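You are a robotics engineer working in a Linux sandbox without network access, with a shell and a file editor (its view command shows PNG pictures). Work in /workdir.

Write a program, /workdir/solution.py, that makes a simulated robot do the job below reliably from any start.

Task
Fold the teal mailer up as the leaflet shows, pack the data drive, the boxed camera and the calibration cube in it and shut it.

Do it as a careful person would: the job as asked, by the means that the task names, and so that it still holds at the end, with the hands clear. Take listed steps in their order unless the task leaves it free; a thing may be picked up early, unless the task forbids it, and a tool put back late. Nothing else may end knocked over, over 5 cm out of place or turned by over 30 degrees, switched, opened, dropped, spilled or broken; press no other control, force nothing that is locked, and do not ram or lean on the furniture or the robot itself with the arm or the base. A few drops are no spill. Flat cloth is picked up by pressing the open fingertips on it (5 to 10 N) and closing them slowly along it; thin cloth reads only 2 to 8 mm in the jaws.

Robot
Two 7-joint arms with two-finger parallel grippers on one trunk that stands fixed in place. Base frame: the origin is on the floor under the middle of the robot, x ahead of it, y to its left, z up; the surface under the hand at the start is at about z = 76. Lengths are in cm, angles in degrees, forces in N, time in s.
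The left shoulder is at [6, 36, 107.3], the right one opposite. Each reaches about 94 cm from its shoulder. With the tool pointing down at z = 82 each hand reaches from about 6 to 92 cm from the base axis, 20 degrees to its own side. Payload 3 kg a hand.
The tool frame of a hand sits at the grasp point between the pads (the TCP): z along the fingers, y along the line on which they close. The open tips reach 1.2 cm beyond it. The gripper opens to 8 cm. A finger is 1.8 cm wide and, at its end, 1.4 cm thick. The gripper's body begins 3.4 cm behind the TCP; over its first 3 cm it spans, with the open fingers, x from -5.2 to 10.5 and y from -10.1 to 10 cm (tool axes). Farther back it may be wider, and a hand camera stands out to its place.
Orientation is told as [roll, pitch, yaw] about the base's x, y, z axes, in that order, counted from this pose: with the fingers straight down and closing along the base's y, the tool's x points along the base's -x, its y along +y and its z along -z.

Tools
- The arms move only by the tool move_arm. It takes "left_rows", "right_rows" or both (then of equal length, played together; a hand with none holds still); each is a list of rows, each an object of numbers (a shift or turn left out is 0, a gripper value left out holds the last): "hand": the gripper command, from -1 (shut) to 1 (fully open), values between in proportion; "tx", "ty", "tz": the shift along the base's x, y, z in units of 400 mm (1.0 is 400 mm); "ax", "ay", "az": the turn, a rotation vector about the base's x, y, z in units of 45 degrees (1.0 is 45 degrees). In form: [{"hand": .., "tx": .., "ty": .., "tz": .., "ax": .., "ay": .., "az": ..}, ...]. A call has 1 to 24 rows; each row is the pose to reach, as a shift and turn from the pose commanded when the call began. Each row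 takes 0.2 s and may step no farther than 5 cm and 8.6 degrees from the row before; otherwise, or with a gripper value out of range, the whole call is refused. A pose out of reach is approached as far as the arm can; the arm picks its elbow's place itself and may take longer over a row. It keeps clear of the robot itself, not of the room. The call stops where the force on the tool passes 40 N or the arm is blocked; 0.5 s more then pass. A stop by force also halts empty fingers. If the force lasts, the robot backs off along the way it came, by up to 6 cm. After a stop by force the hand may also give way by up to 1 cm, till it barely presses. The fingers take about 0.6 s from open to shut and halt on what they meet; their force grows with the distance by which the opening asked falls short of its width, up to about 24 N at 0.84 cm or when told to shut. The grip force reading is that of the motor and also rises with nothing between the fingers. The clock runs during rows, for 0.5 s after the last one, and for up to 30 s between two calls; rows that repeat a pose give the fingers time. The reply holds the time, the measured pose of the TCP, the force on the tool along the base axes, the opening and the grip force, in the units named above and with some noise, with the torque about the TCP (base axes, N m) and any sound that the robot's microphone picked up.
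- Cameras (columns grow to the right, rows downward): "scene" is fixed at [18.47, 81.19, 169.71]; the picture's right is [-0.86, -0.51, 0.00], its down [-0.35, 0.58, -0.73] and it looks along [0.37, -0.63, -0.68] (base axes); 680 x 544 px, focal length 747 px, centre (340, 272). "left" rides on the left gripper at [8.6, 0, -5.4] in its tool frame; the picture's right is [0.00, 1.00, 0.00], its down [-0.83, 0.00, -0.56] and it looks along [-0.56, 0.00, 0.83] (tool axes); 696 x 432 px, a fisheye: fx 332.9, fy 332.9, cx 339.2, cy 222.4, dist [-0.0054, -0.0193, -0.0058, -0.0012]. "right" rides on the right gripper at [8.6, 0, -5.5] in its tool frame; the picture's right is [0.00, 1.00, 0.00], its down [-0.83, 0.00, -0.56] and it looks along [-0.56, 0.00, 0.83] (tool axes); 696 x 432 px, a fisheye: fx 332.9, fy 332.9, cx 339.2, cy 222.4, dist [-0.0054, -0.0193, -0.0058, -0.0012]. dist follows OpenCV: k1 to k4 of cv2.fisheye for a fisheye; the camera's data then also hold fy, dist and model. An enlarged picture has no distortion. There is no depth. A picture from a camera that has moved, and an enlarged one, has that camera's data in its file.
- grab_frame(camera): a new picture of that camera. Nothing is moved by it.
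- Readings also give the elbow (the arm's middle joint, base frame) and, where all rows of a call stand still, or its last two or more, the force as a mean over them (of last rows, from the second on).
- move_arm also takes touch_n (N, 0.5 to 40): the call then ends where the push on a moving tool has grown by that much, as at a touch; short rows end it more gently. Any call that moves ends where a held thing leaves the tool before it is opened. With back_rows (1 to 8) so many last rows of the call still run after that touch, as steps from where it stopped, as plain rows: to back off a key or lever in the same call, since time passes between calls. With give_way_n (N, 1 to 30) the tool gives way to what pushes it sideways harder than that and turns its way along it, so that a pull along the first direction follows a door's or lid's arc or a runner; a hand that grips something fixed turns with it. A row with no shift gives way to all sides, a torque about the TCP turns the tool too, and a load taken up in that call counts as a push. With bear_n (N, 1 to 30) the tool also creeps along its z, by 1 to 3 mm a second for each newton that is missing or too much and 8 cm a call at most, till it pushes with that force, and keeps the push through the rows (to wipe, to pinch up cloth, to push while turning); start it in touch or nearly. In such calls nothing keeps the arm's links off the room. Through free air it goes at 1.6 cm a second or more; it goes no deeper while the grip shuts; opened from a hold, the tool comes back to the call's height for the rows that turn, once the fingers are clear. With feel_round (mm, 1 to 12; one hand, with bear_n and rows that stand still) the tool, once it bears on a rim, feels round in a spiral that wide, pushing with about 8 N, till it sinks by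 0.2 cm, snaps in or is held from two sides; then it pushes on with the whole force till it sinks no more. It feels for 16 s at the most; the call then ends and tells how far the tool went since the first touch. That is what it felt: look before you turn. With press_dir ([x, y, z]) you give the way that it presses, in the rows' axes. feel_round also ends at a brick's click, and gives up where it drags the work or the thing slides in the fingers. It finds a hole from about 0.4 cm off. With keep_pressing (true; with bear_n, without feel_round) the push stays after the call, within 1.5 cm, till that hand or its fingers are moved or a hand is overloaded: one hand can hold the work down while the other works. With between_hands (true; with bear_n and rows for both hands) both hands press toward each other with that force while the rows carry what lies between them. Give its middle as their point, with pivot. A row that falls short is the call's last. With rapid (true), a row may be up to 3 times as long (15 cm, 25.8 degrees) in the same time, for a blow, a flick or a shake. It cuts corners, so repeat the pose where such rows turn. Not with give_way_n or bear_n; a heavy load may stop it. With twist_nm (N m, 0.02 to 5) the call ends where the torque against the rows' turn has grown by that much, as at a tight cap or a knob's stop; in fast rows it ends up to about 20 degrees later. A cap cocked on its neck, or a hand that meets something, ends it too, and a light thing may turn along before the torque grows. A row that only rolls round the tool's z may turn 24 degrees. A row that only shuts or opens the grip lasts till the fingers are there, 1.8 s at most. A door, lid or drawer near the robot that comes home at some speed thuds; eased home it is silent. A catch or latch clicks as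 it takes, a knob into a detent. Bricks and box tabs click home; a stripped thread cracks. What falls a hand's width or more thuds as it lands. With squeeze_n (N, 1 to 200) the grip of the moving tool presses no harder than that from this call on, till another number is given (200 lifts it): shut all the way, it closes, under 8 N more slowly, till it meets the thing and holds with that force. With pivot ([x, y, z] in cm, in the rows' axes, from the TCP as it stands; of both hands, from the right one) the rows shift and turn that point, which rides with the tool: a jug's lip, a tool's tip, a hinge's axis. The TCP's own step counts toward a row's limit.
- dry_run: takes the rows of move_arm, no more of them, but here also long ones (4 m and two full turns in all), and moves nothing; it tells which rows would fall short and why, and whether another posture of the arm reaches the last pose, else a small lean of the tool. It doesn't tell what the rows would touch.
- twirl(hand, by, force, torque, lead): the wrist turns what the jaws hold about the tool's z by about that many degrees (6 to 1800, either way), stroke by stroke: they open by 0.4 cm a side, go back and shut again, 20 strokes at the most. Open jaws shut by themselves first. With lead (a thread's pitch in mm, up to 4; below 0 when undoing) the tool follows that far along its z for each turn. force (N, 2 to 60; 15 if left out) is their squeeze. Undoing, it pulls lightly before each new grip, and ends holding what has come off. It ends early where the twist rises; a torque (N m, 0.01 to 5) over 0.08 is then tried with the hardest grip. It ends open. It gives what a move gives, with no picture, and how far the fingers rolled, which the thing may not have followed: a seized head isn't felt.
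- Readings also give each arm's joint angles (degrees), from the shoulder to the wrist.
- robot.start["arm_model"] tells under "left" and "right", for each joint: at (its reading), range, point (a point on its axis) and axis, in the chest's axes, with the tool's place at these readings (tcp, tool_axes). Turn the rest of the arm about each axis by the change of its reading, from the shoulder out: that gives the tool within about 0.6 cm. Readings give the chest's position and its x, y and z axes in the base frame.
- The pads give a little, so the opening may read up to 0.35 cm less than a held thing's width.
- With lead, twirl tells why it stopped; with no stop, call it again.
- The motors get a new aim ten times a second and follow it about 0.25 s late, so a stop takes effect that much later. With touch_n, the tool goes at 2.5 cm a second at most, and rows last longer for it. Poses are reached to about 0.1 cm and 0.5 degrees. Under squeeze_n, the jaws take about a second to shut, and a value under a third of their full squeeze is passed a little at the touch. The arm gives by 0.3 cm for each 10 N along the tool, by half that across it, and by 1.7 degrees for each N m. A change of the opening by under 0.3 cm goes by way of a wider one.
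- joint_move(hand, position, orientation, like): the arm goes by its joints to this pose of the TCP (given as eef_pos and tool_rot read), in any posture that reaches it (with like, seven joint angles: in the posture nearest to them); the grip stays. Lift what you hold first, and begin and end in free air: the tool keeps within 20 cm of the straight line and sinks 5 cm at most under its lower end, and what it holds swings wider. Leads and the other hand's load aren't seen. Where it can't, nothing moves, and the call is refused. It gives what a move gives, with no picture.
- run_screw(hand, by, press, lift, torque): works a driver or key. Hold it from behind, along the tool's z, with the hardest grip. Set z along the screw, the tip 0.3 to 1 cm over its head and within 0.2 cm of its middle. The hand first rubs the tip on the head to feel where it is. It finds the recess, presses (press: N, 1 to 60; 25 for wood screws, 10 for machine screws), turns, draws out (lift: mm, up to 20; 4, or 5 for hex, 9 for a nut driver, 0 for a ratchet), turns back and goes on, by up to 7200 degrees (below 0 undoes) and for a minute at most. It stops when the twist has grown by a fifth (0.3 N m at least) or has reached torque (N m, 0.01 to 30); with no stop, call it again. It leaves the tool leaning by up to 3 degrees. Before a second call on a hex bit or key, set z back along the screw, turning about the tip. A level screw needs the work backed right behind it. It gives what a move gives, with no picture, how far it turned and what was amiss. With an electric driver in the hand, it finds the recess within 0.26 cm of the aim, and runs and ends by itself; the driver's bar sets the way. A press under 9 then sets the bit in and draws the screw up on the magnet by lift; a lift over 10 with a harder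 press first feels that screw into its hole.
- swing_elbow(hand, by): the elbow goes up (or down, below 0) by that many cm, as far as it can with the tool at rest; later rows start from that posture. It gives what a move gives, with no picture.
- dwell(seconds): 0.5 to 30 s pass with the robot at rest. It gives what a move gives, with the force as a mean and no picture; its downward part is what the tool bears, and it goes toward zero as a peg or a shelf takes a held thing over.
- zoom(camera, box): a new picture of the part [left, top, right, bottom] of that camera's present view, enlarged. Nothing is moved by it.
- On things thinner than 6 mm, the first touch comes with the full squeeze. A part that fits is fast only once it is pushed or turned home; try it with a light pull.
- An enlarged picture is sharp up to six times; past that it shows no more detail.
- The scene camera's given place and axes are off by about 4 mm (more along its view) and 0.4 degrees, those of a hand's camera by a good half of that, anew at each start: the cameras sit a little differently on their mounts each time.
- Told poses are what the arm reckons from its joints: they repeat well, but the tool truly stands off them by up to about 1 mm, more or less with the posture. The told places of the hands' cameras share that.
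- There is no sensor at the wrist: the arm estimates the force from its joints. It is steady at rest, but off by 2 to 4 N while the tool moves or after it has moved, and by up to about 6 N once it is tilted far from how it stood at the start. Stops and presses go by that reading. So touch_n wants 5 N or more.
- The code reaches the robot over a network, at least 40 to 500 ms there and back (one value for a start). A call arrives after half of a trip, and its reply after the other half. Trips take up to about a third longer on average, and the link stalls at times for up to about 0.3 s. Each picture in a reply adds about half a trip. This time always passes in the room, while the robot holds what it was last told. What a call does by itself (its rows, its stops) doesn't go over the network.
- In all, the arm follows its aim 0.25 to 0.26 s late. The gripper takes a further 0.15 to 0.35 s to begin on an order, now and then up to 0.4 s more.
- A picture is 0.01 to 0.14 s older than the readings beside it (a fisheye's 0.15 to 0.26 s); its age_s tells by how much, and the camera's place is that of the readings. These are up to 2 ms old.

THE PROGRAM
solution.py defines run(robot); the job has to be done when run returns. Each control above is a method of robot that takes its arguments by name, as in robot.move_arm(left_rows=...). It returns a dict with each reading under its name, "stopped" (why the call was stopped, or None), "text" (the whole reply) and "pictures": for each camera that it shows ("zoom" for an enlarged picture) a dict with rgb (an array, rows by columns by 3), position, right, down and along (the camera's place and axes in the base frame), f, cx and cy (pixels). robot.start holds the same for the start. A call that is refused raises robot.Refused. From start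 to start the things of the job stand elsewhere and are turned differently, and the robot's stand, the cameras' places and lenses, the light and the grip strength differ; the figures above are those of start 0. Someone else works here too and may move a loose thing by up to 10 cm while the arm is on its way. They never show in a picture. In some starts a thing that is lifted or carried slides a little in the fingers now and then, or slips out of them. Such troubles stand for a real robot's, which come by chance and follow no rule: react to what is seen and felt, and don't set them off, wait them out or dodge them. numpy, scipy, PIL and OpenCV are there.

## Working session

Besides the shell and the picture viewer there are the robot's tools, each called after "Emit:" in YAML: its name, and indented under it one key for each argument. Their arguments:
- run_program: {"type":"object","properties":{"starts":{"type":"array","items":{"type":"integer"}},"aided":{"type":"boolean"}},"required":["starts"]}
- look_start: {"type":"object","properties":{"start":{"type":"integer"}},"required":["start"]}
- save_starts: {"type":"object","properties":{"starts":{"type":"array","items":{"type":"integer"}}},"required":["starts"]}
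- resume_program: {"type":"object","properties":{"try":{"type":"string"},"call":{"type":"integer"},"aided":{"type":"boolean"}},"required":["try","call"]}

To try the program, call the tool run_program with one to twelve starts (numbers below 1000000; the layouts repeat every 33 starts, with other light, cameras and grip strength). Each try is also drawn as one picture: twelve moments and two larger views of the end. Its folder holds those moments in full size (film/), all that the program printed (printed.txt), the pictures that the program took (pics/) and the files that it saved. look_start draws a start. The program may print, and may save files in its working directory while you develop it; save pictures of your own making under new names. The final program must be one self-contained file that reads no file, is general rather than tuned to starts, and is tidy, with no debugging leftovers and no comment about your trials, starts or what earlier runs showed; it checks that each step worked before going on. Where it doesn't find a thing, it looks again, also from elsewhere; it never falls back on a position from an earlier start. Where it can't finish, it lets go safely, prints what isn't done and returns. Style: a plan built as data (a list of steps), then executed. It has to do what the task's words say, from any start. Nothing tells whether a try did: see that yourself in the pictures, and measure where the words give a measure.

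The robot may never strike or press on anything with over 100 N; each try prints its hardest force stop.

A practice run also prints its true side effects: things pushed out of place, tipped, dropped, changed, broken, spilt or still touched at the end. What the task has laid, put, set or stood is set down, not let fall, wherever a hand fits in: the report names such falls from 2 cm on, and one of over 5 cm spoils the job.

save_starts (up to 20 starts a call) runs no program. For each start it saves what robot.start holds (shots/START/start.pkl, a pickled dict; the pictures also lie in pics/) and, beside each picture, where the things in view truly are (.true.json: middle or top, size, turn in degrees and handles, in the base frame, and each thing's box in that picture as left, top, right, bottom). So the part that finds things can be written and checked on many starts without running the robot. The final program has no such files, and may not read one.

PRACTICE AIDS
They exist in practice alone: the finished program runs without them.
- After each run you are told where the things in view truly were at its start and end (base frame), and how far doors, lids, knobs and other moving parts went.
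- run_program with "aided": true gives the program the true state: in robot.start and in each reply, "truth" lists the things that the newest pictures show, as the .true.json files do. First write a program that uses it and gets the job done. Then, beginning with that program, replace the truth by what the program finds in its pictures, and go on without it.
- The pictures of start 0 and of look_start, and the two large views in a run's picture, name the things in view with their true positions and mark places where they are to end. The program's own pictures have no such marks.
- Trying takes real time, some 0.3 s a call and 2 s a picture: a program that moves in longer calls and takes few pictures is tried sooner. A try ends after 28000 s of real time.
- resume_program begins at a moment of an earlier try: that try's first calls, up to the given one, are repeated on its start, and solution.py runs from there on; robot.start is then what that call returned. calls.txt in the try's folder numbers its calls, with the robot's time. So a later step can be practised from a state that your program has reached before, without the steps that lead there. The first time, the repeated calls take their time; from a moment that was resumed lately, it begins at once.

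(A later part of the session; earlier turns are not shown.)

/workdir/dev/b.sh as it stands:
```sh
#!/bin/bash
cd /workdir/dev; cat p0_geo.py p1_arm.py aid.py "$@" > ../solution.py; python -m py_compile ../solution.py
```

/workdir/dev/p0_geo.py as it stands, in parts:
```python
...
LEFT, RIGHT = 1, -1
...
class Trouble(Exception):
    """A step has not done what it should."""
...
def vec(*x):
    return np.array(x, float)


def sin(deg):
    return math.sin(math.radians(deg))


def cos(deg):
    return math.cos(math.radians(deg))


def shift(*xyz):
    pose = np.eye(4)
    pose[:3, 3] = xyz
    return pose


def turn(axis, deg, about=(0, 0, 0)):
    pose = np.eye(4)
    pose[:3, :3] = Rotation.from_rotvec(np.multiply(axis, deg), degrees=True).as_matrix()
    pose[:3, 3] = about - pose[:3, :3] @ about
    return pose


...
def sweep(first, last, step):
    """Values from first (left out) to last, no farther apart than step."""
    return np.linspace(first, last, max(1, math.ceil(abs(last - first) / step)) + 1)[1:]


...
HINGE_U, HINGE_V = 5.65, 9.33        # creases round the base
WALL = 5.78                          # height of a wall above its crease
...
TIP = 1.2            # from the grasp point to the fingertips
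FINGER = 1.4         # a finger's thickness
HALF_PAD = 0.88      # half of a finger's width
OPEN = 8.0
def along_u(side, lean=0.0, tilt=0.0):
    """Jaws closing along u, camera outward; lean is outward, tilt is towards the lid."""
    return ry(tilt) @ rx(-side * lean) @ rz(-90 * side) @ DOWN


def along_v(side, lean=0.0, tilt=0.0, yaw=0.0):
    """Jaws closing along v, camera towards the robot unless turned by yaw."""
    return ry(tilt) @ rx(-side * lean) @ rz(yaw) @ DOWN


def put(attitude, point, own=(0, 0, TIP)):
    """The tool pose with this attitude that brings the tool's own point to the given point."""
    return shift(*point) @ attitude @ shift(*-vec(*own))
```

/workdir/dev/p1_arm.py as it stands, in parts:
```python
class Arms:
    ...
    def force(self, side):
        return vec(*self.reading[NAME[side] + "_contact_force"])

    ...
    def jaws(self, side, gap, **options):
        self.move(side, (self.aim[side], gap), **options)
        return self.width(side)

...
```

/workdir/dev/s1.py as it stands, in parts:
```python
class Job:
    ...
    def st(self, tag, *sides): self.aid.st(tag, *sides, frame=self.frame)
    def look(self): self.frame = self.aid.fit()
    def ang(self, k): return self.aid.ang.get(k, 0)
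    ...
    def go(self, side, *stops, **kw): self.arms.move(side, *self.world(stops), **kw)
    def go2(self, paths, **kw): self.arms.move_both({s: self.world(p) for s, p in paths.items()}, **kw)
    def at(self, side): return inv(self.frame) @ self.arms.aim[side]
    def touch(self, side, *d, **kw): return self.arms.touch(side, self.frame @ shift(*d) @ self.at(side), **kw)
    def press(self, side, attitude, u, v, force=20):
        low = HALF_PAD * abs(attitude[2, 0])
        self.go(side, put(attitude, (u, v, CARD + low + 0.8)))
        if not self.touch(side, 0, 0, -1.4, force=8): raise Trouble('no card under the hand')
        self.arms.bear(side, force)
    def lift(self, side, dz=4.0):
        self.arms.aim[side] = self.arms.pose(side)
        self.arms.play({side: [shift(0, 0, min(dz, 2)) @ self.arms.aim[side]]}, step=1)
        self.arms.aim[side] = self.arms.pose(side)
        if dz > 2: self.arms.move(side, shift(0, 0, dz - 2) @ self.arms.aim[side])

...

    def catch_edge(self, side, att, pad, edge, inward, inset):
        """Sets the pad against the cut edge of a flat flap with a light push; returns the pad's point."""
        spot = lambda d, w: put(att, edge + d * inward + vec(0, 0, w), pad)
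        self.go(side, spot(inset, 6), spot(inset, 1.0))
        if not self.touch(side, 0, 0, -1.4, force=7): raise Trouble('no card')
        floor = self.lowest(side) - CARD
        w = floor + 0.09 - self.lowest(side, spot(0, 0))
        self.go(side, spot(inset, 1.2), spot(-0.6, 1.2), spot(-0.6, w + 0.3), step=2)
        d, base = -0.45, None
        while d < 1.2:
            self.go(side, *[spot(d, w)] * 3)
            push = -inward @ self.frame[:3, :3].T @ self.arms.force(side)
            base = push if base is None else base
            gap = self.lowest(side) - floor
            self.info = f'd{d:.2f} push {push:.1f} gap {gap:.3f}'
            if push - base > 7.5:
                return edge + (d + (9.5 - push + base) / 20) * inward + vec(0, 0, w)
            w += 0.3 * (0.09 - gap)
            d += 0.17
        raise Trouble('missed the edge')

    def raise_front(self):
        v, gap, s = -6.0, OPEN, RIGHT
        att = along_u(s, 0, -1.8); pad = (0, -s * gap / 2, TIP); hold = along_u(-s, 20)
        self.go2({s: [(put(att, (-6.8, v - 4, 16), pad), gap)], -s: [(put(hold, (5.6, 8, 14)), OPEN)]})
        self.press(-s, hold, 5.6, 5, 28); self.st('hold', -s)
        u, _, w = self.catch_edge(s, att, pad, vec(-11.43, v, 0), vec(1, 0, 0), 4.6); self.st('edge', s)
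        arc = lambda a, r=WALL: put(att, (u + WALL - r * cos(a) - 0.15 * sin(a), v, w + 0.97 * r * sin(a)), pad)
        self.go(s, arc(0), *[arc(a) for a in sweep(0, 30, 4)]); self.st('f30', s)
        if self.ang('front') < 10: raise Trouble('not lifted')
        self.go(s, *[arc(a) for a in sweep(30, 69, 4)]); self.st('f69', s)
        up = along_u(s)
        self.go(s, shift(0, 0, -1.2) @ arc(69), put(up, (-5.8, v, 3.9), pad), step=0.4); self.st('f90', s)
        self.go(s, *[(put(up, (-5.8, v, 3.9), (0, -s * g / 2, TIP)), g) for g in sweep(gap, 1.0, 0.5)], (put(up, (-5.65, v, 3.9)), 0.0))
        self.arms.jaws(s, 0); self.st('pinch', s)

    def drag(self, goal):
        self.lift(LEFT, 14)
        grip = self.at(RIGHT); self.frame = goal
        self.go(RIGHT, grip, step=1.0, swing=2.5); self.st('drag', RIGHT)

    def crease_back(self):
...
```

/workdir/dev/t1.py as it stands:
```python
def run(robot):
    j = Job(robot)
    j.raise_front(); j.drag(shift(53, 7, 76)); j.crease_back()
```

```bash
cd /workdir/dev; tr '\n' ';' < ../runs/025_start0/calls.txt; cat > t2.py <<'E'
def run(robot):
    j = Job(robot); a = j.arms; s = RIGHT; v = -7.5
    j.st('start', 1, -1)
    att=along_u(s); pad=(0, s*FINGER, TIP)
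    j.go(s, put(att,(-9.4,v,1),pad)); j.touch(s,0,0,-1.4,force=7); j.st('touch',s); print(a.reading['stopped'])
    j.go(s, put(att,(-9.4,v,1),pad), put(att,(-12,v,1),pad), put(att,(-12,v,0.12),pad))
    for d in (-0.2,0.1,0.3,0.5,0.7,0.9,1.1):
        j.go(s, *[put(att,(-11.43+d,v,0.12),pad)]*3); j.st(f'd{d}', 1, -1)
        if np.linalg.norm(a.force(s))>11: break
    out=[]
    for t in (4,7,9,11,15,20,30):
        j.go(s, *[put(att,(-11.43+d+WALL*(1-cos(t))-0.15*sin(t),v,0.12+WALL*sin(t)),pad)]*2); j.st(f't{t}',s)
        if t>5 and j.ang('front')<2: break
E
./b.sh s1.py t2.py
```

```text
1 3.6 s move_arm;2 5.2 s move_arm;3 7.1 s move_arm;4 8.6 s move_arm;5 10.0 s move_arm;6 11.5 s move_arm;7 13.1 s move_arm;8 14.7 s move_arm;9 16.1 s move_arm;10 17.5 s move_arm;11 18.9 s move_arm;12 20.3 s move_arm;13 21.7 s move_arm;14 23.2 s move_arm;15 24.6 s move_arm;16 26.0 s move_arm;17 27.4 s move_arm;18 28.8 s move_arm;
```

Emit:
resume_program:
  try: "025_start0"
  call: 5
  aided: true

```text
start 0: the program ran to its end; ended at 31 s after 16 calls; force stops 0; side effects: mailer is still touched; mailer front is still touched; mailer back is still touched; picture: runs/026_start0/film.png
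truly, at the start (base frame, cm): teal mailer middle [54.8, 1.2, 76.1], turned -105.0 degrees; data drive middle [54.7, -36.3, 77.3], turned -25.0 degrees; teal mailer inside top [55.1, 1.1, 76.3], turned -105.0 degrees; boxed camera middle [57.4, -29.3, 77.7], turned -18.0 degrees; calibration cube middle [52.2, -42.8, 77.8], turned -9.0 degrees; teal mailer left outer wall middle [58.0, 13.0, 76.1], turned to -0.0 degrees (shut 90.0, open 0.0); teal mailer left back ear middle [65.9, 10.0, 76.1], turned to 0.0 degrees (shut 90.0, open 0.0); teal mailer left wall top middle [58.9, 16.1, 76.1], turned to 0.0 degrees (shut 90.0, open 0.0); teal mailer left inner wall middle [59.7, 19.2, 76.1], turned to 0.0 degrees (shut 90.0, open 0.0); teal mailer left front ear middle [49.7, 14.5, 76.1], turned to -0.0 degrees (shut 90.0, open 0.0); teal mailer back wall middle [63.0, -1.1, 76.1], turned to -0.0 degrees (shut 90.0, open 0.0); teal mailer left lid wing middle [73.9, 6.6, 76.1], turned to 0.0 degrees (shut 90.0, open 0.0); teal mailer front wall middle [46.5, 3.5, 76.1], turned to 0.0 degrees (shut 90.0, open 0.0); teal mailer lid middle [71.1, -3.3, 76.1], turned to -0.0 degrees (shut 90.0, open 0.0); post tray middle [54.7, -36.3, 76.6], turned -21.0 degrees; teal mailer right back ear middle [59.8, -12.1, 76.1], turned to 0.0 degrees (shut 90.0, open 0.0)
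truly, at the end (base frame, cm): teal mailer middle [55.2, 1.1, 76.1], turned -104.0 degrees; data drive middle [54.7, -36.3, 77.3], turned -25.0 degrees; teal mailer inside top [55.6, 1.0, 76.3], turned -104.0 degrees; boxed camera middle [57.4, -29.3, 77.7], turned -18.0 degrees; teal mailer right front ear middle [44.5, -8.0, 77.4], turned to 0.0 degrees (shut 90.0, open 0.0); teal mailer back wall middle [63.5, -1.1, 76.1], turned to 0.0 degrees (shut 90.0, open 0.0); teal mailer left back ear middle [66.2, 10.1, 76.2], turned to 0.1 degrees (shut 90.0, open 0.0); teal mailer front wall middle [47.3, 3.1, 77.5], turned to 27.3 degrees (shut 90.0, open 0.0); teal mailer left outer wall middle [58.3, 12.9, 76.1], turned to 0.0 degrees (shut 90.0, open 0.0); teal mailer left wall top middle [59.1, 16.1, 76.2], turned to -0.0 degrees (shut 90.0, open 0.0); teal mailer left lid wing middle [74.3, 6.8, 76.2], turned to 0.1 degrees (shut 90.0, open 0.0); teal mailer lid middle [71.7, -3.1, 76.2], turned to 0.0 degrees (shut 90.0, open 0.0); teal mailer right outer wall middle [52.2, -10.8, 76.2], turned to -0.0 degrees (shut 90.0, open 0.0); teal mailer left inner wall middle [59.9, 19.1, 76.2], turned to -0.0 degrees (shut 90.0, open 0.0); teal mailer left front ear middle [50.2, 14.2, 77.4], turned to 0.0 degrees (shut 90.0, open 0.0); teal mailer right wall top middle [51.4, -13.9, 76.2], turned to 0.0 degrees (shut 90.0, open 0.0)
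truly, parts that move: teal mailer left outer wall turns from 90 (shut) to 0 (open) degrees: -0 at the start, -0 to -0 on the way, 0 at the end; teal mailer left back ear turns from 90 (shut) to 0 (open) degrees: 0 at the start, 0 to 0.1 on the way, 0.1 at the end; teal mailer left wall top turns from 90 (shut) to 0 (open) degrees: 0 at the start, 0 to 0 on the way, -0 at the end; teal mailer left inner wall turns from 90 (shut) to 0 (open) degrees: 0 at the start, 0 to 0 on the way, -0 at the end; teal mailer left front ear turns from 90 (shut) to 0 (open) degrees: -0 at the start, -0 to -0 on the way, 0 at the end; teal mailer back wall turns from 90 (shut) to 0 (open) degrees: -0 at the start, -0 to -0 on the way, 0 at the end; teal mailer left lid wing turns from 90 (shut) to 0 (open) degrees: 0 at the start, 0 to 0.1 on the way, 0.1 at the end; teal mailer front wall turns from 90 (shut) to 0 (open) degrees: 0 at the start, 0 to 27.3 on the way, 27.3 at the end
start L[5.65 5.4  1.72] F[-6. -2. 20.] g8.0 R[-12.44  -7.48   6.22] F[-1. -0.  0.] g0.0 |  | d0.00,0.00,0.0
touch R[-10.9   -7.53   1.53] F[-0. -1.  0.] g0.0 |  | d-0.01,-0.01,0.0
stopped in row 5 (right hand): the force on the tool changed by as much as was asked; the commanded pose now lies on the row's line, as far along as the tool got
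d-0.2 L[5.66 5.41 1.72] F[-5. -0. 20.] g8.0 R[-12.98  -7.52   1.27] F[-1.  0. -1.] g0.0 |  | d0.00,-0.01,-0.0
d0.1 L[5.7  5.41 1.72] F[-3. -1. 20.] g8.0 R[-12.69  -7.48   1.34] F[-3. -1.  0.] g0.0 |  | d0.05,-0.00,0.0
d0.3 L[5.77 5.4  1.71] F[-3. -0. 21.] g8.0 R[-12.56  -7.53   1.34] F[-5. -2.  1.] g0.0 |  | d0.18,-0.02,0.3
d0.5 L[5.84 5.42 1.73] F[-1.  0. 20.] g8.0 R[-12.43  -7.56   1.33] F[-8. -3.  1.] g0.0 |  | d0.23,-0.01,0.5
d0.7 L[5.89 5.44 1.71] F[ 0.  1. 19.] g8.0 R[-12.34  -7.59   1.33] F[-9. -3.  2.] g0.0 |  | d0.30,-0.00,0.6
d0.9 L[5.96 5.48 1.69] F[ 2.  0. 20.] g8.0 R[-12.21  -7.6    1.32] F[-10.  -4.   2.] g0.0 |  | d0.42,0.02,0.9
t4 R[-12.2   -7.62   1.56] F[-9. -3. -1.] g0.0 | F=2 | d0.43,0.01,0.9
t7 R[-12.14  -7.61   1.9 ] F[-8. -2. -3.] g0.0 | F=6 | d0.43,0.00,0.9
t9 R[-12.09  -7.64   2.05] F[-7. -2. -3.] g0.0 | F=7 | d0.43,0.00,0.9
t11 R[-12.07  -7.62   2.25] F[-7. -2. -3.] g0.0 | F=9 | d0.44,0.00,1.0
t15 R[-11.99  -7.62   2.6 ] F[-6. -3. -4.] g0.0 | F=13 | d0.45,-0.01,1.0
t20 R[-11.81  -7.64   3.12] F[-7. -3. -3.] g0.0 | F=18 | d0.47,-0.01,1.1
t30 R[-11.44  -7.62   4.02] F[-8. -3. -3.] g0.0 | F=27 | d0.47,-0.00,1.0
```

```bash
cd /workdir/dev; python - <<'E'
s=open('s1.py').read()
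i=s.index('    def raise_front'); k=s.index('    def drag')
s=s[:i]+'''    def raise_front(self):
        v, s = -6.0, RIGHT
        att = along_u(s); pad = (0, s * FINGER, TIP); hold = along_u(-s, 20)
        self.go2({s: [(put(att, (-6.8, v - 4, 16), pad), 0.0)], -s: [(put(hold, (5.6, 8, 14)), OPEN)]})
        self.press(-s, hold, 5.6, 5, 20); self.st('hold', -s)
        u, _, w = self.catch_edge(s, att, pad, vec(-11.43, v, 0), vec(1, 0, 0), 4.6); self.st('edge ' + self.info, s)
        arc = lambda a, r=WALL: put(att, (u + WALL - r * cos(a) - 0.15 * sin(a), v, w + 0.97 * r * sin(a)), pad)
        self.go(s, arc(0), *[arc(a) for a in sweep(0, 30, 3)]); self.st('f30', s)
        if self.ang('front') < 10: raise Trouble('not lifted')
        self.go(s, *[shift(-0.5 * (a - 30) / 39, 0, 0) @ arc(a) for a in sweep(30, 69, 4)]); self.st('f69', s)
        self.go(s, shift(-0.5, 0, -1.2) @ arc(69), put(att, (-5.8, v, 3.9), pad), put(att, (-5.2, v, 3.9), pad), step=0.4); self.st('f100', s)
        self.go(s, put(att, (-10, v, 3.9), pad), (put(att, (-10.5, v, 8), pad), OPEN), step=1); self.st('rel', s)
        def outside(a, gap=OPEN):
            return put(att, (-HINGE_U - WALL * cos(a) - 0.15, v, WALL * sin(a) - 1.9), (0, -s * gap / 2, TIP))
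        self.go(s, shift(0, 0, 6) @ outside(35), outside(35), step=2)
        self.go(s, *[outside(a) for a in sweep(35, 90, 5)]); self.st('f90', s)
        self.go(s, *[(outside(90, g), g) for g in sweep(OPEN, 1.0, 0.5)], (outside(90, 0.3), 0.0))
        self.arms.jaws(s, 0); self.st('pinch', s)

'''+s[k:]
s=s.replace("if not self.touch(side, 0, 0, -1.4, force=7)","if not self.touch(side, 0, 0, -1.0, force=6, step=0.12)").replace("spot(inset, 6), spot(inset, 1.0))","spot(inset, 6), spot(inset, 0.75))")
s=s.replace("push - base > 7.5","push - base > 6.5").replace("(9.5 - push + base) / 20","(9.0 - push + base) / 16").replace("d += 0.17","d += 0.2")
open('s1.py','w').write(s)
E
./b.sh s1.py t1.py
```

```text
(no output)
```

Emit:
run_program:
  starts: [0]
  aided: true

```text
start 0: the program ran to its end; ended at 81 s after 36 calls; force stops 0; side effects: none; picture: runs/027_start0/film.png
truly, at the start (base frame, cm): teal mailer middle [54.8, 1.2, 76.1], turned -105.0 degrees; data drive middle [54.7, -36.3, 77.3], turned -25.0 degrees; teal mailer inside top [55.1, 1.1, 76.3], turned -105.0 degrees; boxed camera middle [57.4, -29.3, 77.7], turned -18.0 degrees; calibration cube middle [52.2, -42.8, 77.8], turned -9.0 degrees; teal mailer left outer wall middle [58.0, 13.0, 76.1], turned to -0.0 degrees (shut 90.0, open 0.0); teal mailer left back ear middle [65.9, 10.0, 76.1], turned to 0.0 degrees (shut 90.0, open 0.0); teal mailer left wall top middle [58.9, 16.1, 76.1], turned to 0.0 degrees (shut 90.0, open 0.0); teal mailer left inner wall middle [59.7, 19.2, 76.1], turned to 0.0 degrees (shut 90.0, open 0.0); teal mailer left front ear middle [49.7, 14.5, 76.1], turned to -0.0 degrees (shut 90.0, open 0.0); teal mailer back wall middle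 [63.0, -1.1, 76.1], turned to -0.0 degrees (shut 90.0, open 0.0); teal mailer left lid wing middle [73.9, 6.6, 76.1], turned to 0.0 degrees (shut 90.0, open 0.0); teal mailer front wall middle [46.5, 3.5, 76.1], turned to 0.0 degrees (shut 90.0, open 0.0); teal mailer lid middle [71.1, -3.3, 76.1], turned to -0.0 degrees (shut 90.0, open 0.0); post tray middle [54.7, -36.3, 76.6], turned -21.0 degrees; teal mailer right back ear middle [59.8, -12.1, 76.1], turned to 0.0 degrees (shut 90.0, open 0.0)
truly, at the end (base frame, cm): teal mailer middle [55.0, 1.3, 76.2], turned -105.0 degrees; data drive middle [54.7, -36.3, 77.3], turned -25.0 degrees; teal mailer inside top [55.4, 1.2, 76.3], turned -105.0 degrees; boxed camera middle [57.4, -29.3, 77.7], turned -18.0 degrees; teal mailer front wall middle [46.8, 3.4, 76.6], turned to 8.4 degrees (shut 90.0, open 0.0); teal mailer right front ear middle [43.9, -7.7, 76.6], turned to -0.0 degrees (shut 90.0, open 0.0); teal mailer right outer wall middle [51.8, -10.6, 76.2], turned to 0.0 degrees (shut 90.0, open 0.0); teal mailer left front ear middle [49.8, 14.5, 76.6], turned to 0.0 degrees (shut 90.0, open 0.0); teal mailer right wall top middle [51.0, -13.7, 76.2], turned to 0.0 degrees (shut 90.0, open 0.0); teal mailer back wall middle [63.3, -0.9, 76.2], turned to 0.0 degrees (shut 90.0, open 0.0); teal mailer left outer wall middle [58.1, 13.1, 76.2], turned to -0.0 degrees (shut 90.0, open 0.0); teal mailer right inner wall middle [50.2, -16.8, 76.2], turned to -0.0 degrees (shut 90.0, open 0.0); teal mailer right back ear middle [60.2, -12.0, 76.2], turned to 0.0 degrees (shut 90.0, open 0.0); teal mailer left wall top middle [59.0, 16.2, 76.2], turned to 1.0 degrees (shut 90.0, open 0.0); teal mailer left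 back ear middle [66.1, 10.2, 76.2], turned to 0.1 degrees (shut 90.0, open 0.0); teal mailer left inner wall middle [59.8, 19.3, 76.2], turned to 0.0 degrees (shut 90.0, open 0.0)
truly, parts that move: teal mailer left outer wall turns from 90 (shut) to 0 (open) degrees: -0 at the start, -0.1 to -0 on the way, -0 at the end; teal mailer left back ear turns from 90 (shut) to 0 (open) degrees: 0 at the start, 0 to 0.1 on the way, 0.1 at the end; teal mailer left wall top turns from 90 (shut) to 0 (open) degrees: 0 at the start, 0 to 1.1 on the way, 1 at the end; teal mailer left inner wall turns from 90 (shut) to 0 (open) degrees: 0 at the start, 0 to 0 on the way, 0 at the end; teal mailer left front ear turns from 90 (shut) to 0 (open) degrees: -0 at the start, -0 to -0 on the way, 0 at the end; teal mailer back wall turns from 90 (shut) to 0 (open) degrees: -0 at the start, -0 to -0 on the way, 0 at the end; teal mailer left lid wing turns from 90 (shut) to 0 (open) degrees: 0 at the start, 0 to 0.1 on the way, 0.1 at the end; teal mailer front wall turns from 90 (shut) to 0 (open) degrees: 0 at the start, 0 to 26.6 on the way, 8.4 at the end
hold L[5.69 5.38 1.7 ] F[-5. -3. 20.] g8.0 |  | d0.03,0.00,0.0
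edge d0.55 push 6.8 gap 0.072 R[-12.51  -6.08   1.3 ] F[-7. -3.  1.] g0.0 |  | d0.21,0.01,0.4
f30 R[-11.64  -6.1    3.97] F[-7. -1. -2.] g0.0 | F=27 | d0.36,-0.01,0.7
f69 R[-9.03 -5.97  6.56] F[-1. -0. -0.] g0.0 | F=8 | d0.37,0.00,0.7
f100 R[-6.54 -5.96  5.07] F[-2.  1.  0.] g0.0 | F=8 | d0.37,0.00,0.7
rel R[-11.87  -6.     9.12] F[-1. -0. -1.] g8.0 | F=8 | d0.38,0.01,0.7
f90 R[-1.81 -6.01  5.03] F[-0.  0. -1.] g8.0 | F=8 | d0.37,0.00,0.6
pinch R[-5.63 -5.98  5.03] F[1. 0. 0.] g0.0 | F=8 | d0.37,0.01,0.6
drag R[-5.61 -6.03  5.02] F[-1. -1.  0.] g0.0 | F=8 | d1.96,-5.89,-14.8
hold2 L[8.21 7.05 1.69] F[-2. -0. 19.] g0.0 | F=8 | d2.03,-5.89,-14.9
b15 R[-4.84 -5.99  7.96] F[-1. -0. -1.] g0.0 L[8.22 7.03 1.67] F[-5.  1. 21.] g0.0 | F=8 Lt=1 | d2.03,-5.89,-14.9
b40 R[-1.97 -6.05 12.27] F[-1.  0. -1.] g0.0 L[8.23 7.02 1.66] F[-5.  1. 21.] g0.0 | F=8 Lt=1 | d2.05,-5.88,-15.1
b72 R[ 4.04 -6.02 15.51] F[-1.  1.  1.] g0.0 L[8.24 7.02 1.66] F[-3. -1. 19.] g0.0 | F=8 Lt=1 | d2.05,-5.88,-15.1
b38 R[-2.21 -5.98 11.94] F[2. 1. 1.] g0.0 | F=8 Lt=1 | d2.05,-5.88,-15.1
b0 R[-5.6  -5.95  5.07] F[-1.  0.  1.] g0.0 | F=8 Lt=1 | d1.98,-5.74,-14.9
```

```bash
cd /workdir/dev; python - <<'E'
s=open('s1.py').read()
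i=s.index("        self.go(s, *[shift(-0.5 * (a - 30)"); k=s.index("        def outside")
s=s[:i]+'''        self.go(s, *[arc(a) for a in sweep(30, 66, 4)]); self.st('f66', s)
        self.go(s, *[arc(a) for a in sweep(66, 96, 4)]); self.st('f96', s)
        if self.ang('front') < 60: raise Trouble('not lifted')
        self.go(s, *[arc(a) for a in sweep(96, 60, 6)], arc(60, 7.5), (put(att, (-10.5, v, 8), pad), OPEN), step=1); self.st('rel', s)
'''+s[k:]
s=s.replace("w + 0.97 * r * sin(a)","w + (r - 0.22) * sin(a)")
open('s1.py','w').write(s)
E
./b.sh s1.py t1.py
```

```text
(no output)
```

Emit:
run_program:
  starts: [0]
  aided: true

```text
start 0: the program crashed; ended at 26 s after 14 calls; force stops 0; side effects: mailer is still touched; mailer back is still touched; picture: runs/028_start0/film.png
truly, at the start (base frame, cm): teal mailer middle [54.8, 1.2, 76.1], turned -105.0 degrees; data drive middle [54.7, -36.3, 77.3], turned -25.0 degrees; teal mailer inside top [55.1, 1.1, 76.3], turned -105.0 degrees; boxed camera middle [57.4, -29.3, 77.7], turned -18.0 degrees; calibration cube middle [52.2, -42.8, 77.8], turned -9.0 degrees; teal mailer left outer wall middle [58.0, 13.0, 76.1], turned to -0.0 degrees (shut 90.0, open 0.0); teal mailer left back ear middle [65.9, 10.0, 76.1], turned to 0.0 degrees (shut 90.0, open 0.0); teal mailer left wall top middle [58.9, 16.1, 76.1], turned to 0.0 degrees (shut 90.0, open 0.0); teal mailer left inner wall middle [59.7, 19.2, 76.1], turned to 0.0 degrees (shut 90.0, open 0.0); teal mailer left front ear middle [49.7, 14.5, 76.1], turned to -0.0 degrees (shut 90.0, open 0.0); teal mailer back wall middle [63.0, -1.1, 76.1], turned to -0.0 degrees (shut 90.0, open 0.0); teal mailer left lid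 wing middle [73.9, 6.6, 76.1], turned to 0.0 degrees (shut 90.0, open 0.0); teal mailer front wall middle [46.5, 3.5, 76.1], turned to 0.0 degrees (shut 90.0, open 0.0); teal mailer lid middle [71.1, -3.3, 76.1], turned to -0.0 degrees (shut 90.0, open 0.0); post tray middle [54.7, -36.3, 76.6], turned -21.0 degrees; teal mailer right back ear middle [59.8, -12.1, 76.1], turned to 0.0 degrees (shut 90.0, open 0.0)
truly, at the end (base frame, cm): teal mailer middle [55.1, 1.1, 76.1], turned -105.0 degrees; data drive middle [54.7, -36.3, 77.3], turned -25.0 degrees; teal mailer inside top [55.5, 1.0, 76.3], turned -105.0 degrees; boxed camera middle [57.4, -29.3, 77.7], turned -18.0 degrees; teal mailer back wall middle [63.4, -1.1, 76.1], turned to -0.0 degrees (shut 90.0, open 0.0); teal mailer left back ear middle [66.2, 10.1, 76.2], turned to 0.1 degrees (shut 90.0, open 0.0); teal mailer right front ear middle [44.1, -7.8, 76.2], turned to 0.0 degrees (shut 90.0, open 0.0); teal mailer front wall middle [46.9, 3.3, 76.2], turned to 1.7 degrees (shut 90.0, open 0.0); teal mailer left outer wall middle [58.2, 13.0, 76.1], turned to 0.0 degrees (shut 90.0, open 0.0); teal mailer left wall top middle [59.1, 16.1, 76.2], turned to -0.0 degrees (shut 90.0, open 0.0); teal mailer left lid wing middle [74.2, 6.8, 76.2], turned to 0.1 degrees (shut 90.0, open 0.0); teal mailer lid middle [71.5, -3.2, 76.2], turned to 0.0 degrees (shut 90.0, open 0.0); teal mailer right outer wall middle [52.0, -10.7, 76.2], turned to 0.0 degrees (shut 90.0, open 0.0); teal mailer left inner wall middle [59.9, 19.2, 76.2], turned to -0.0 degrees (shut 90.0, open 0.0); teal mailer left front ear middle [49.9, 14.4, 76.2], turned to 0.0 degrees (shut 90.0, open 0.0); teal mailer right wall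 top middle [51.2, -13.9, 76.2], turned to -0.0 degrees (shut 90.0, open 0.0)
truly, parts that move: teal mailer left outer wall turns from 90 (shut) to 0 (open) degrees: -0 at the start, -0 to -0 on the way, 0 at the end; teal mailer left back ear turns from 90 (shut) to 0 (open) degrees: 0 at the start, 0 to 0.1 on the way, 0.1 at the end; teal mailer left wall top turns from 90 (shut) to 0 (open) degrees: 0 at the start, 0 to 0 on the way, -0 at the end; teal mailer left inner wall turns from 90 (shut) to 0 (open) degrees: 0 at the start, 0 to 0 on the way, -0 at the end; teal mailer left front ear turns from 90 (shut) to 0 (open) degrees: -0 at the start, -0 to -0 on the way, 0 at the end; teal mailer back wall turns from 90 (shut) to 0 (open) degrees: -0 at the start, -0 to -0 on the way, -0 at the end; teal mailer left lid wing turns from 90 (shut) to 0 (open) degrees: 0 at the start, 0 to 0.1 on the way, 0.1 at the end; teal mailer front wall turns from 90 (shut) to 0 (open) degrees: 0 at the start, 0 to 1.7 on the way, 1.7 at the end
hold L[5.63 5.35 1.7 ] F[-6. -0. 21.] g8.0 |  | d0.02,0.00,0.0
edge d0.55 push 7.4 gap 0.067 R[-12.5   -6.05   1.31] F[-7. -2.  3.] g0.0 |  | d0.19,0.03,0.3
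f30 R[-11.33  -6.     4.09] F[-1.  0. -1.] g0.0 | F=2 | d0.37,0.02,0.8
Traceback (most recent call last):
  File "solution.py", line 386, in run
    j.raise_front(); j.drag(shift(53, 7, 76)); j.crease_back()
    ~~~~~~~~~~~~~^^
  File "solution.py", line 352, in raise_front
    if self.ang('front') < 10: raise Trouble('not lifted')
                               ^^^^^^^^^^^^^^^^^^^^^^^^^^^
<run_path>.Trouble: not lifted
```

```bash
cd /workdir; cat runs/014_start0/printed.txt | cut -c1-150 | head -20; cd dev; cat > t2.py <<'E'
def run(robot):
    j = Job(robot); a = j.arms; s = LEFT
    hold = along_v(s)
    j.go2({s: [(put(hold, (2, 0, 10)), OPEN)], -s: [put(along_u(-s), (-10, -30, 25))]})
    for n in (5, 10, 20):
        j.look(); j.go(s, put(hold,(2,0,3))); j.press(s, hold, 2, 0, n); j.st(f'hold{n}', s)
        p = j.at(s)
        for d in (0.5, 1.5):
            j.go(s, *[shift(-d,0,-0.03*n)@p]*1, shift(-d,0,-0.03*n)@p, step=0.25); j.st(f' u-{d}', s)
        for d in (0.5, 2.5):
            j.go(s, *[shift(-1.5,d,-0.03*n)@p]*2, step=0.25); j.st(f' v+{d}', s)
        j.go(s, *[shift(-1.5,2.5,-0.03*n)@turn((0,0,1),5,p[:3,3])@p]*2, swing=1); j.st(' yaw5', s)
        j.lift(s, 2)
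E
./b.sh s1.py t2.py
```

```text
hold [0.09 4.94 1.5 ] F [-0.6 -1.5  8.5] g 5.97 |  [0.  0.  0.1] y-105 t0
slid [-10.99   3.94   1.5 ] F [ 7.9  0.3 10.4] g 6.0 |  [-4.6 -0.5  0.2] y-100 t0
OFF left [-0.26  0.15 -0.63] []
slid [-3.91 -1.15  1.52] F [ 3.  -1.2  3.5] g 6.0 |  [-2.2 -0.4  0.1] y-100 t0
slid [-3.91 -1.02  1.53] F [ 5.2 -0.7  1.9] g 6.0 |  [-2.  -0.6  0.1] y-99 t0
OFF left [-0.04  0.03 -0.33] []
slid [-3.78 -0.97  1.52] F [4.7 0.5 4.8] g 5.97 |  [-2.6 -0.4  0.1] y-99 t0
OFF left [-0.15  0.04 -0.28] []
slid [-2.46 -0.73  1.5 ] F [6.2 2.2 5. ] g 6.0 |  [-2.  -0.4  0.1] y-99 t0
[41.3  1.7 76. ]
STOP stopped in row 8 (left hand): the force on the tool passed its limit at 40 N (the readings are from after the stop); the commanded pose is now th
STOP stopped in row 10 (right hand): the force on the tool passed its limit at 40 N (the readings are from after the stop) (hand on the other arm); th
down 10 [-10.63  -9.32   4.67] F [-0.4 -0.5  1. ] g 1.41 |  [0.3 0.1 0.1] y-98 t0
down 20 [-10.94  -8.14   0.15] F [-6.  -4.4  6. ] g 0.0 | Bw=-1 Fw=-8 [0.5 0.2 0.3] y-98 t5
down 40 [-10.72  -8.03  -1.07] F [-7.3 -5.   9. ] g 0.0 | Bw=-1 Fw=-14 [0.4 0.2 0.5] y-98 t9
OFF right [-0.02  0.01 -0.9 ] ['right hand out of reach, approached as far as the arm can: row 13 (row 13: the arm would meet the other arm; short by 
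rel [-12.52  -8.     7.1 ] F [-0.1  0.7 -0.7] g 0.0 | Fw=1 [0.6 0.2 0.1] y-98 t0
OFF left [0.27 0.35 0.04] ['stops so far: 2, the hardest at 40 N']
up [-12.5   -7.98   7.11] F [ 0.  -0.1 -0.6] g 0.0 | Fw=1 [0.6 0.2 0.1] y-98 t0
```

Emit:
run_program:
  starts: [0]
  aided: true

```text
start 0: the program crashed; ended at 11 s after 7 calls; force stops 1, the hardest at 40 N; side effects: mailer is still touched; picture: runs/029_start0/film.png
truly, at the start (base frame, cm): teal mailer middle [54.8, 1.2, 76.1], turned -105.0 degrees; data drive middle [54.7, -36.3, 77.3], turned -25.0 degrees; teal mailer inside top [55.1, 1.1, 76.3], turned -105.0 degrees; boxed camera middle [57.4, -29.3, 77.7], turned -18.0 degrees; calibration cube middle [52.2, -42.8, 77.8], turned -9.0 degrees; teal mailer left outer wall middle [58.0, 13.0, 76.1], turned to -0.0 degrees (shut 90.0, open 0.0); teal mailer left back ear middle [65.9, 10.0, 76.1], turned to 0.0 degrees (shut 90.0, open 0.0); teal mailer left wall top middle [58.9, 16.1, 76.1], turned to 0.0 degrees (shut 90.0, open 0.0); teal mailer left inner wall middle [59.7, 19.2, 76.1], turned to 0.0 degrees (shut 90.0, open 0.0); teal mailer left front ear middle [49.7, 14.5, 76.1], turned to -0.0 degrees (shut 90.0, open 0.0); teal mailer back wall middle [63.0, -1.1, 76.1], turned to -0.0 degrees (shut 90.0, open 0.0); teal mailer left lid wing middle [73.9, 6.6, 76.1], turned to 0.0 degrees (shut 90.0, open 0.0); teal mailer front wall middle [46.5, 3.5, 76.1], turned to 0.0 degrees (shut 90.0, open 0.0); teal mailer lid middle [71.1, -3.3, 76.1], turned to -0.0 degrees (shut 90.0, open 0.0); post tray middle [54.7, -36.3, 76.6], turned -21.0 degrees; teal mailer right back ear middle [59.8, -12.1, 76.1], turned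 to 0.0 degrees (shut 90.0, open 0.0)
truly, at the end (base frame, cm): teal mailer middle [54.5, 1.3, 76.1], turned -106.0 degrees; data drive middle [54.7, -36.3, 77.3], turned -25.0 degrees; teal mailer inside top [54.9, 1.2, 76.3], turned -106.0 degrees; boxed camera middle [57.4, -29.3, 77.7], turned -18.0 degrees; calibration cube middle [52.2, -42.8, 77.8], turned -9.0 degrees; teal mailer back wall middle [62.8, -1.0, 76.1], turned to 0.0 degrees (shut 90.0, open 0.0); teal mailer front wall middle [46.3, 3.5, 76.2], turned to 0.1 degrees (shut 90.0, open 0.0); teal mailer right outer wall middle [51.3, -10.5, 76.2], turned to 0.0 degrees (shut 90.0, open 0.0); teal mailer left outer wall middle [57.8, 13.1, 76.2], turned to 0.1 degrees (shut 90.0, open 0.0); teal mailer right back ear middle [59.6, -12.1, 76.2], turned to 0.0 degrees (shut 90.0, open 0.0); teal mailer left back ear middle [65.7, 10.1, 76.2], turned to 0.0 degrees (shut 90.0, open 0.0); teal mailer lid middle [70.9, -3.3, 76.2], turned to 0.0 degrees (shut 90.0, open 0.0); teal mailer right front ear middle [43.4, -7.5, 76.2], turned to 0.0 degrees (shut 90.0, open 0.0); teal mailer left front ear middle [49.5, 14.6, 76.2], turned to 0.0 degrees (shut 90.0, open 0.0); teal mailer right wall top middle [50.4, -13.7, 76.2], turned to -0.0 degrees (shut 90.0, open 0.0); teal mailer left wall top middle [58.7, 16.2, 76.2], turned to -0.0 degrees (shut 90.0, open 0.0)
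truly, parts that move: teal mailer left outer wall turns from 90 (shut) to 0 (open) degrees: -0 at the start, -0 to 0.1 on the way, 0.1 at the end; teal mailer left back ear turns from 90 (shut) to 0 (open) degrees: 0 at the start, 0 to 0 on the way, 0 at the end; teal mailer left wall top turns from 90 (shut) to 0 (open) degrees: 0 at the start, 0 to 0 on the way, -0 at the end; teal mailer left inner wall turns from 90 (shut) to 0 (open) degrees: 0 at the start, 0 to 0 on the way, 0 at the end; teal mailer left front ear turns from 90 (shut) to 0 (open) degrees: -0 at the start, -0 to -0 on the way, 0 at the end; teal mailer back wall turns from 90 (shut) to 0 (open) degrees: -0 at the start, -0 to -0 on the way, 0 at the end; teal mailer left lid wing turns from 90 (shut) to 0 (open) degrees: 0 at the start, 0 to 0 on the way, 0 at the end; teal mailer front wall turns from 90 (shut) to 0 (open) degrees: 0 at the start, 0 to 0.1 on the way, 0.1 at the end
hold5 L[ 2.04 -0.04  1.48] F[ 1. -2.  6.] g8.0 |  | d0.04,-0.01,0.0
 u-0.5 L[ 1.81 -0.05  1.51] F[ 6. -0.  5.] g8.0 |  | d-0.11,-0.00,0.0
STOP stopped in row 2 (left hand): the force on the tool passed its limit at 40 N (the readings are from after the stop); the commanded pose is now the measured one
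Traceback (most recent call last):
  File "solution.py", line 392, in run
    j.go(s, *[shift(-d,0,-0.03*n)@p]*1, shift(-d,0,-0.03*n)@p, step=0.25); j.st(f' u-{d}', s)
    ~~~~^^^^^^^^^^^^^^^^^^^^^^^^^^^^^^^^^^^^^^^^^^^^^^^^^^^^^^^^^^^^^^^^^
  File "solution.py", line 303, in go
    def go(self, side, *stops, **kw): self.arms.move(side, *self.world(stops), **kw)
                                      ~~~~~~~~~~~~~~^^^^^^^^^^^^^^^^^^^^^^^^^^^^^^^^
  File "solution.py", line 219, in move
    self.move_both({side: stops}, **options)
    ~~~~~~~~~~~~~~^^^^^^^^^^^^^^^^^^^^^^^^^^
  File "solution.py", line 223, in move_both
    raise Trouble("an arm did not get where it was sent: " + (self.reading["stopped"] or self.reading["text"][-400:]))
<run_path>.Trouble: an arm did not get where it was sent: stopped in row 2 (left hand): the force on the tool passed its limit at 40 N (the readings are from after the stop); the commanded pose is now the measured one
```

```bash
cd /workdir/dev; python - <<'E'
s=open('s1.py').read()
i=s.index('    def raise_front'); k=s.index("        def outside")
s=s[:i]+'''    def raise_front(self):
        v, s = -3.0, RIGHT
        att = along_v(s); pad = (-HALF_PAD, 0, TIP); hold = along_v(-s, 0, 15, 180)
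        self.go2({s: [(put(att, (-10, v - 12, 16), pad), 0.0)], -s: [(put(along_u(-s), (4, 10, 18)), OPEN), put(hold, (3.5, 0, 10))]})
        self.press(-s, hold, 3.5, -1, 22); self.st('hold', -s)
        u, _, w = self.catch_edge(s, att, pad, vec(-11.43, v, 0), vec(1, 0, 0), 4.2, 13); self.st('edge ' + self.info, s)
        arc = lambda a, r=WALL: put(att, (u + WALL - r * cos(a) - 0.25 * sin(a), v, w + (r - 0.22) * sin(a)), pad)
        self.go(s, arc(0), *[arc(a) for a in sweep(0, 12, 3)]); self.st('f12', s, -s)
        self.go(s, *[arc(a) for a in sweep(12, 30, 3)]); self.st('f30', s)
        if self.ang('front') < 10: raise Trouble('not lifted')
        self.go(s, *[arc(a) for a in sweep(30, 66, 4)]); self.st('f66', s)
        self.go(s, *[arc(a) for a in sweep(66, 96, 4)]); self.st('f96', s)
        if self.ang('front') < 60: raise Trouble('not lifted')
        self.go(s, *[arc(a) for a in sweep(96, 60, 6)], arc(60, 7.5), step=1); self.st('rel', s)
        self.lift(-s, 8); v = -6.0; att = along_u(s); hold = along_u(-s, 20)
        self.go(s, put(along_v(s), (-10, -14, 12)))
        self.go2({s: [(put(att, (-8, -10, 12)), OPEN)], -s: [put(along_v(-s, 0, 0, 180), (6, 10, 14)), put(hold, (5.6, 8, 10))]})
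        self.look(); self.press(-s, hold, 5.6, 5, 15); self.st('hold', -s)
'''+s[k:]
s=s.replace("def catch_edge(self, side, att, pad, edge, inward, inset):","def catch_edge(self, side, att, pad, edge, inward, inset, force):")
s=s.replace("push - base > 6.5","push - base > force - 3").replace("(9.0 - push + base) / 16","(force - push + base) / 16").replace("while d < 1.2","while d < 1.5")
open('s1.py','w').write(s)
E
./b.sh s1.py t1.py
```

```text
(no output)
```

Emit:
run_program:
  starts: [0]
  aided: true

```text
start 0: the program crashed; ended at 13 s after 6 calls; force stops 1, the hardest at 40 N; side effects: mailer is still touched; picture: runs/030_start0/film.png
truly, at the start (base frame, cm): teal mailer middle [54.8, 1.2, 76.1], turned -105.0 degrees; data drive middle [54.7, -36.3, 77.3], turned -25.0 degrees; teal mailer inside top [55.1, 1.1, 76.3], turned -105.0 degrees; boxed camera middle [57.4, -29.3, 77.7], turned -18.0 degrees; calibration cube middle [52.2, -42.8, 77.8], turned -9.0 degrees; teal mailer left outer wall middle [58.0, 13.0, 76.1], turned to -0.0 degrees (shut 90.0, open 0.0); teal mailer left back ear middle [65.9, 10.0, 76.1], turned to 0.0 degrees (shut 90.0, open 0.0); teal mailer left wall top middle [58.9, 16.1, 76.1], turned to 0.0 degrees (shut 90.0, open 0.0); teal mailer left inner wall middle [59.7, 19.2, 76.1], turned to 0.0 degrees (shut 90.0, open 0.0); teal mailer left front ear middle [49.7, 14.5, 76.1], turned to -0.0 degrees (shut 90.0, open 0.0); teal mailer back wall middle [63.0, -1.1, 76.1], turned to -0.0 degrees (shut 90.0, open 0.0); teal mailer left lid wing middle [73.9, 6.6, 76.1], turned to 0.0 degrees (shut 90.0, open 0.0); teal mailer front wall middle [46.5, 3.5, 76.1], turned to 0.0 degrees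 (shut 90.0, open 0.0); teal mailer lid middle [71.1, -3.3, 76.1], turned to -0.0 degrees (shut 90.0, open 0.0); post tray middle [54.7, -36.3, 76.6], turned -21.0 degrees; teal mailer right back ear middle [59.8, -12.1, 76.1], turned to 0.0 degrees (shut 90.0, open 0.0)
truly, at the end (base frame, cm): teal mailer middle [55.0, 1.1, 76.1], turned -105.0 degrees; data drive middle [54.7, -36.3, 77.3], turned -25.0 degrees; teal mailer inside top [55.3, 1.0, 76.3], turned -105.0 degrees; boxed camera middle [57.4, -29.3, 77.7], turned -18.0 degrees; calibration cube middle [52.2, -42.8, 77.8], turned -9.0 degrees; teal mailer back wall middle [63.2, -1.2, 76.1], turned to 0.0 degrees (shut 90.0, open 0.0); teal mailer right back ear middle [60.0, -12.2, 76.2], turned to 0.0 degrees (shut 90.0, open 0.0); teal mailer right outer wall middle [51.7, -10.7, 76.2], turned to 0.2 degrees (shut 90.0, open 0.0); teal mailer front wall middle [46.7, 3.4, 76.2], turned to 0.0 degrees (shut 90.0, open 0.0); teal mailer lid middle [71.3, -3.4, 76.2], turned to -0.0 degrees (shut 90.0, open 0.0); teal mailer left back ear middle [66.1, 9.9, 76.2], turned to 0.1 degrees (shut 90.0, open 0.0); teal mailer left outer wall middle [58.2, 12.9, 76.2], turned to 0.1 degrees (shut 90.0, open 0.0); teal mailer right front ear middle [43.8, -7.7, 76.2], turned to 0.0 degrees (shut 90.0, open 0.0); teal mailer right wall top middle [50.8, -13.8, 76.2], turned to -0.0 degrees (shut 90.0, open 0.0); teal mailer right lid wing middle [68.6, -13.4, 76.1], turned to 0.0 degrees (shut 90.0, open 0.0); teal mailer left wall top middle [59.1, 16.0, 76.2], turned to -0.0 degrees (shut 90.0, open 0.0)
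truly, parts that move: teal mailer left outer wall turns from 90 (shut) to 0 (open) degrees: -0 at the start, -0 to 0.1 on the way, 0.1 at the end; teal mailer left back ear turns from 90 (shut) to 0 (open) degrees: 0 at the start, 0 to 0.1 on the way, 0.1 at the end; teal mailer left wall top turns from 90 (shut) to 0 (open) degrees: 0 at the start, 0 to 0 on the way, -0 at the end; teal mailer left inner wall turns from 90 (shut) to 0 (open) degrees: 0 at the start, 0 to 0 on the way, 0 at the end; teal mailer left front ear turns from 90 (shut) to 0 (open) degrees: -0 at the start, -0 to -0 on the way, -0 at the end; teal mailer back wall turns from 90 (shut) to 0 (open) degrees: -0 at the start, -0 to -0 on the way, 0 at the end; teal mailer left lid wing turns from 90 (shut) to 0 (open) degrees: 0 at the start, 0 to 0 on the way, 0 at the end; teal mailer front wall turns from 90 (shut) to 0 (open) degrees: 0 at the start, 0 to 0 on the way, 0 at the end
hold L[ 3.9  -1.04  1.63] F[-7.  3. 22.] g8.0 |  | d0.10,-0.04,0.0
STOP stopped in row 2 (left hand): the force on the tool passed its limit at 40 N (the readings are from after the stop); the commanded pose is now the measured one
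Traceback (most recent call last):
  File "solution.py", line 391, in run
    j.raise_front(); j.drag(shift(53, 7, 76)); j.crease_back()
    ~~~~~~~~~~~~~^^
  File "solution.py", line 349, in raise_front
    u, _, w = self.catch_edge(s, att, pad, vec(-11.43, v, 0), vec(1, 0, 0), 4.2, 13); self.st('edge ' + self.info, s)
              ~~~~~~~~~~~~~~~^^^^^^^^^^^^^^^^^^^^^^^^^^^^^^^^^^^^^^^^^^^^^^^^^^^^^^^
  File "solution.py", line 326, in catch_edge
    self.go(side, spot(inset, 6), spot(inset, 0.75))
    ~~~~~~~^^^^^^^^^^^^^^^^^^^^^^^^^^^^^^^^^^^^^^^^^
  File "solution.py", line 303, in go
    def go(self, side, *stops, **kw): self.arms.move(side, *self.world(stops), **kw)
                                      ~~~~~~~~~~~~~~^^^^^^^^^^^^^^^^^^^^^^^^^^^^^^^^
  File "solution.py", line 219, in move
    self.move_both({side: stops}, **options)
    ~~~~~~~~~~~~~~^^^^^^^^^^^^^^^^^^^^^^^^^^
  File "solution.py", line 223, in move_both
    raise Trouble("an arm did not get where it was sent: " + (self.reading["stopped"] or self.reading["text"][-400:]))
<run_path>.Trouble: an arm did not get where it was sent: stopped in row 2 (left hand): the force on the tool passed its limit at 40 N (the readings are from after the stop); the commanded pose is now the measured one
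```

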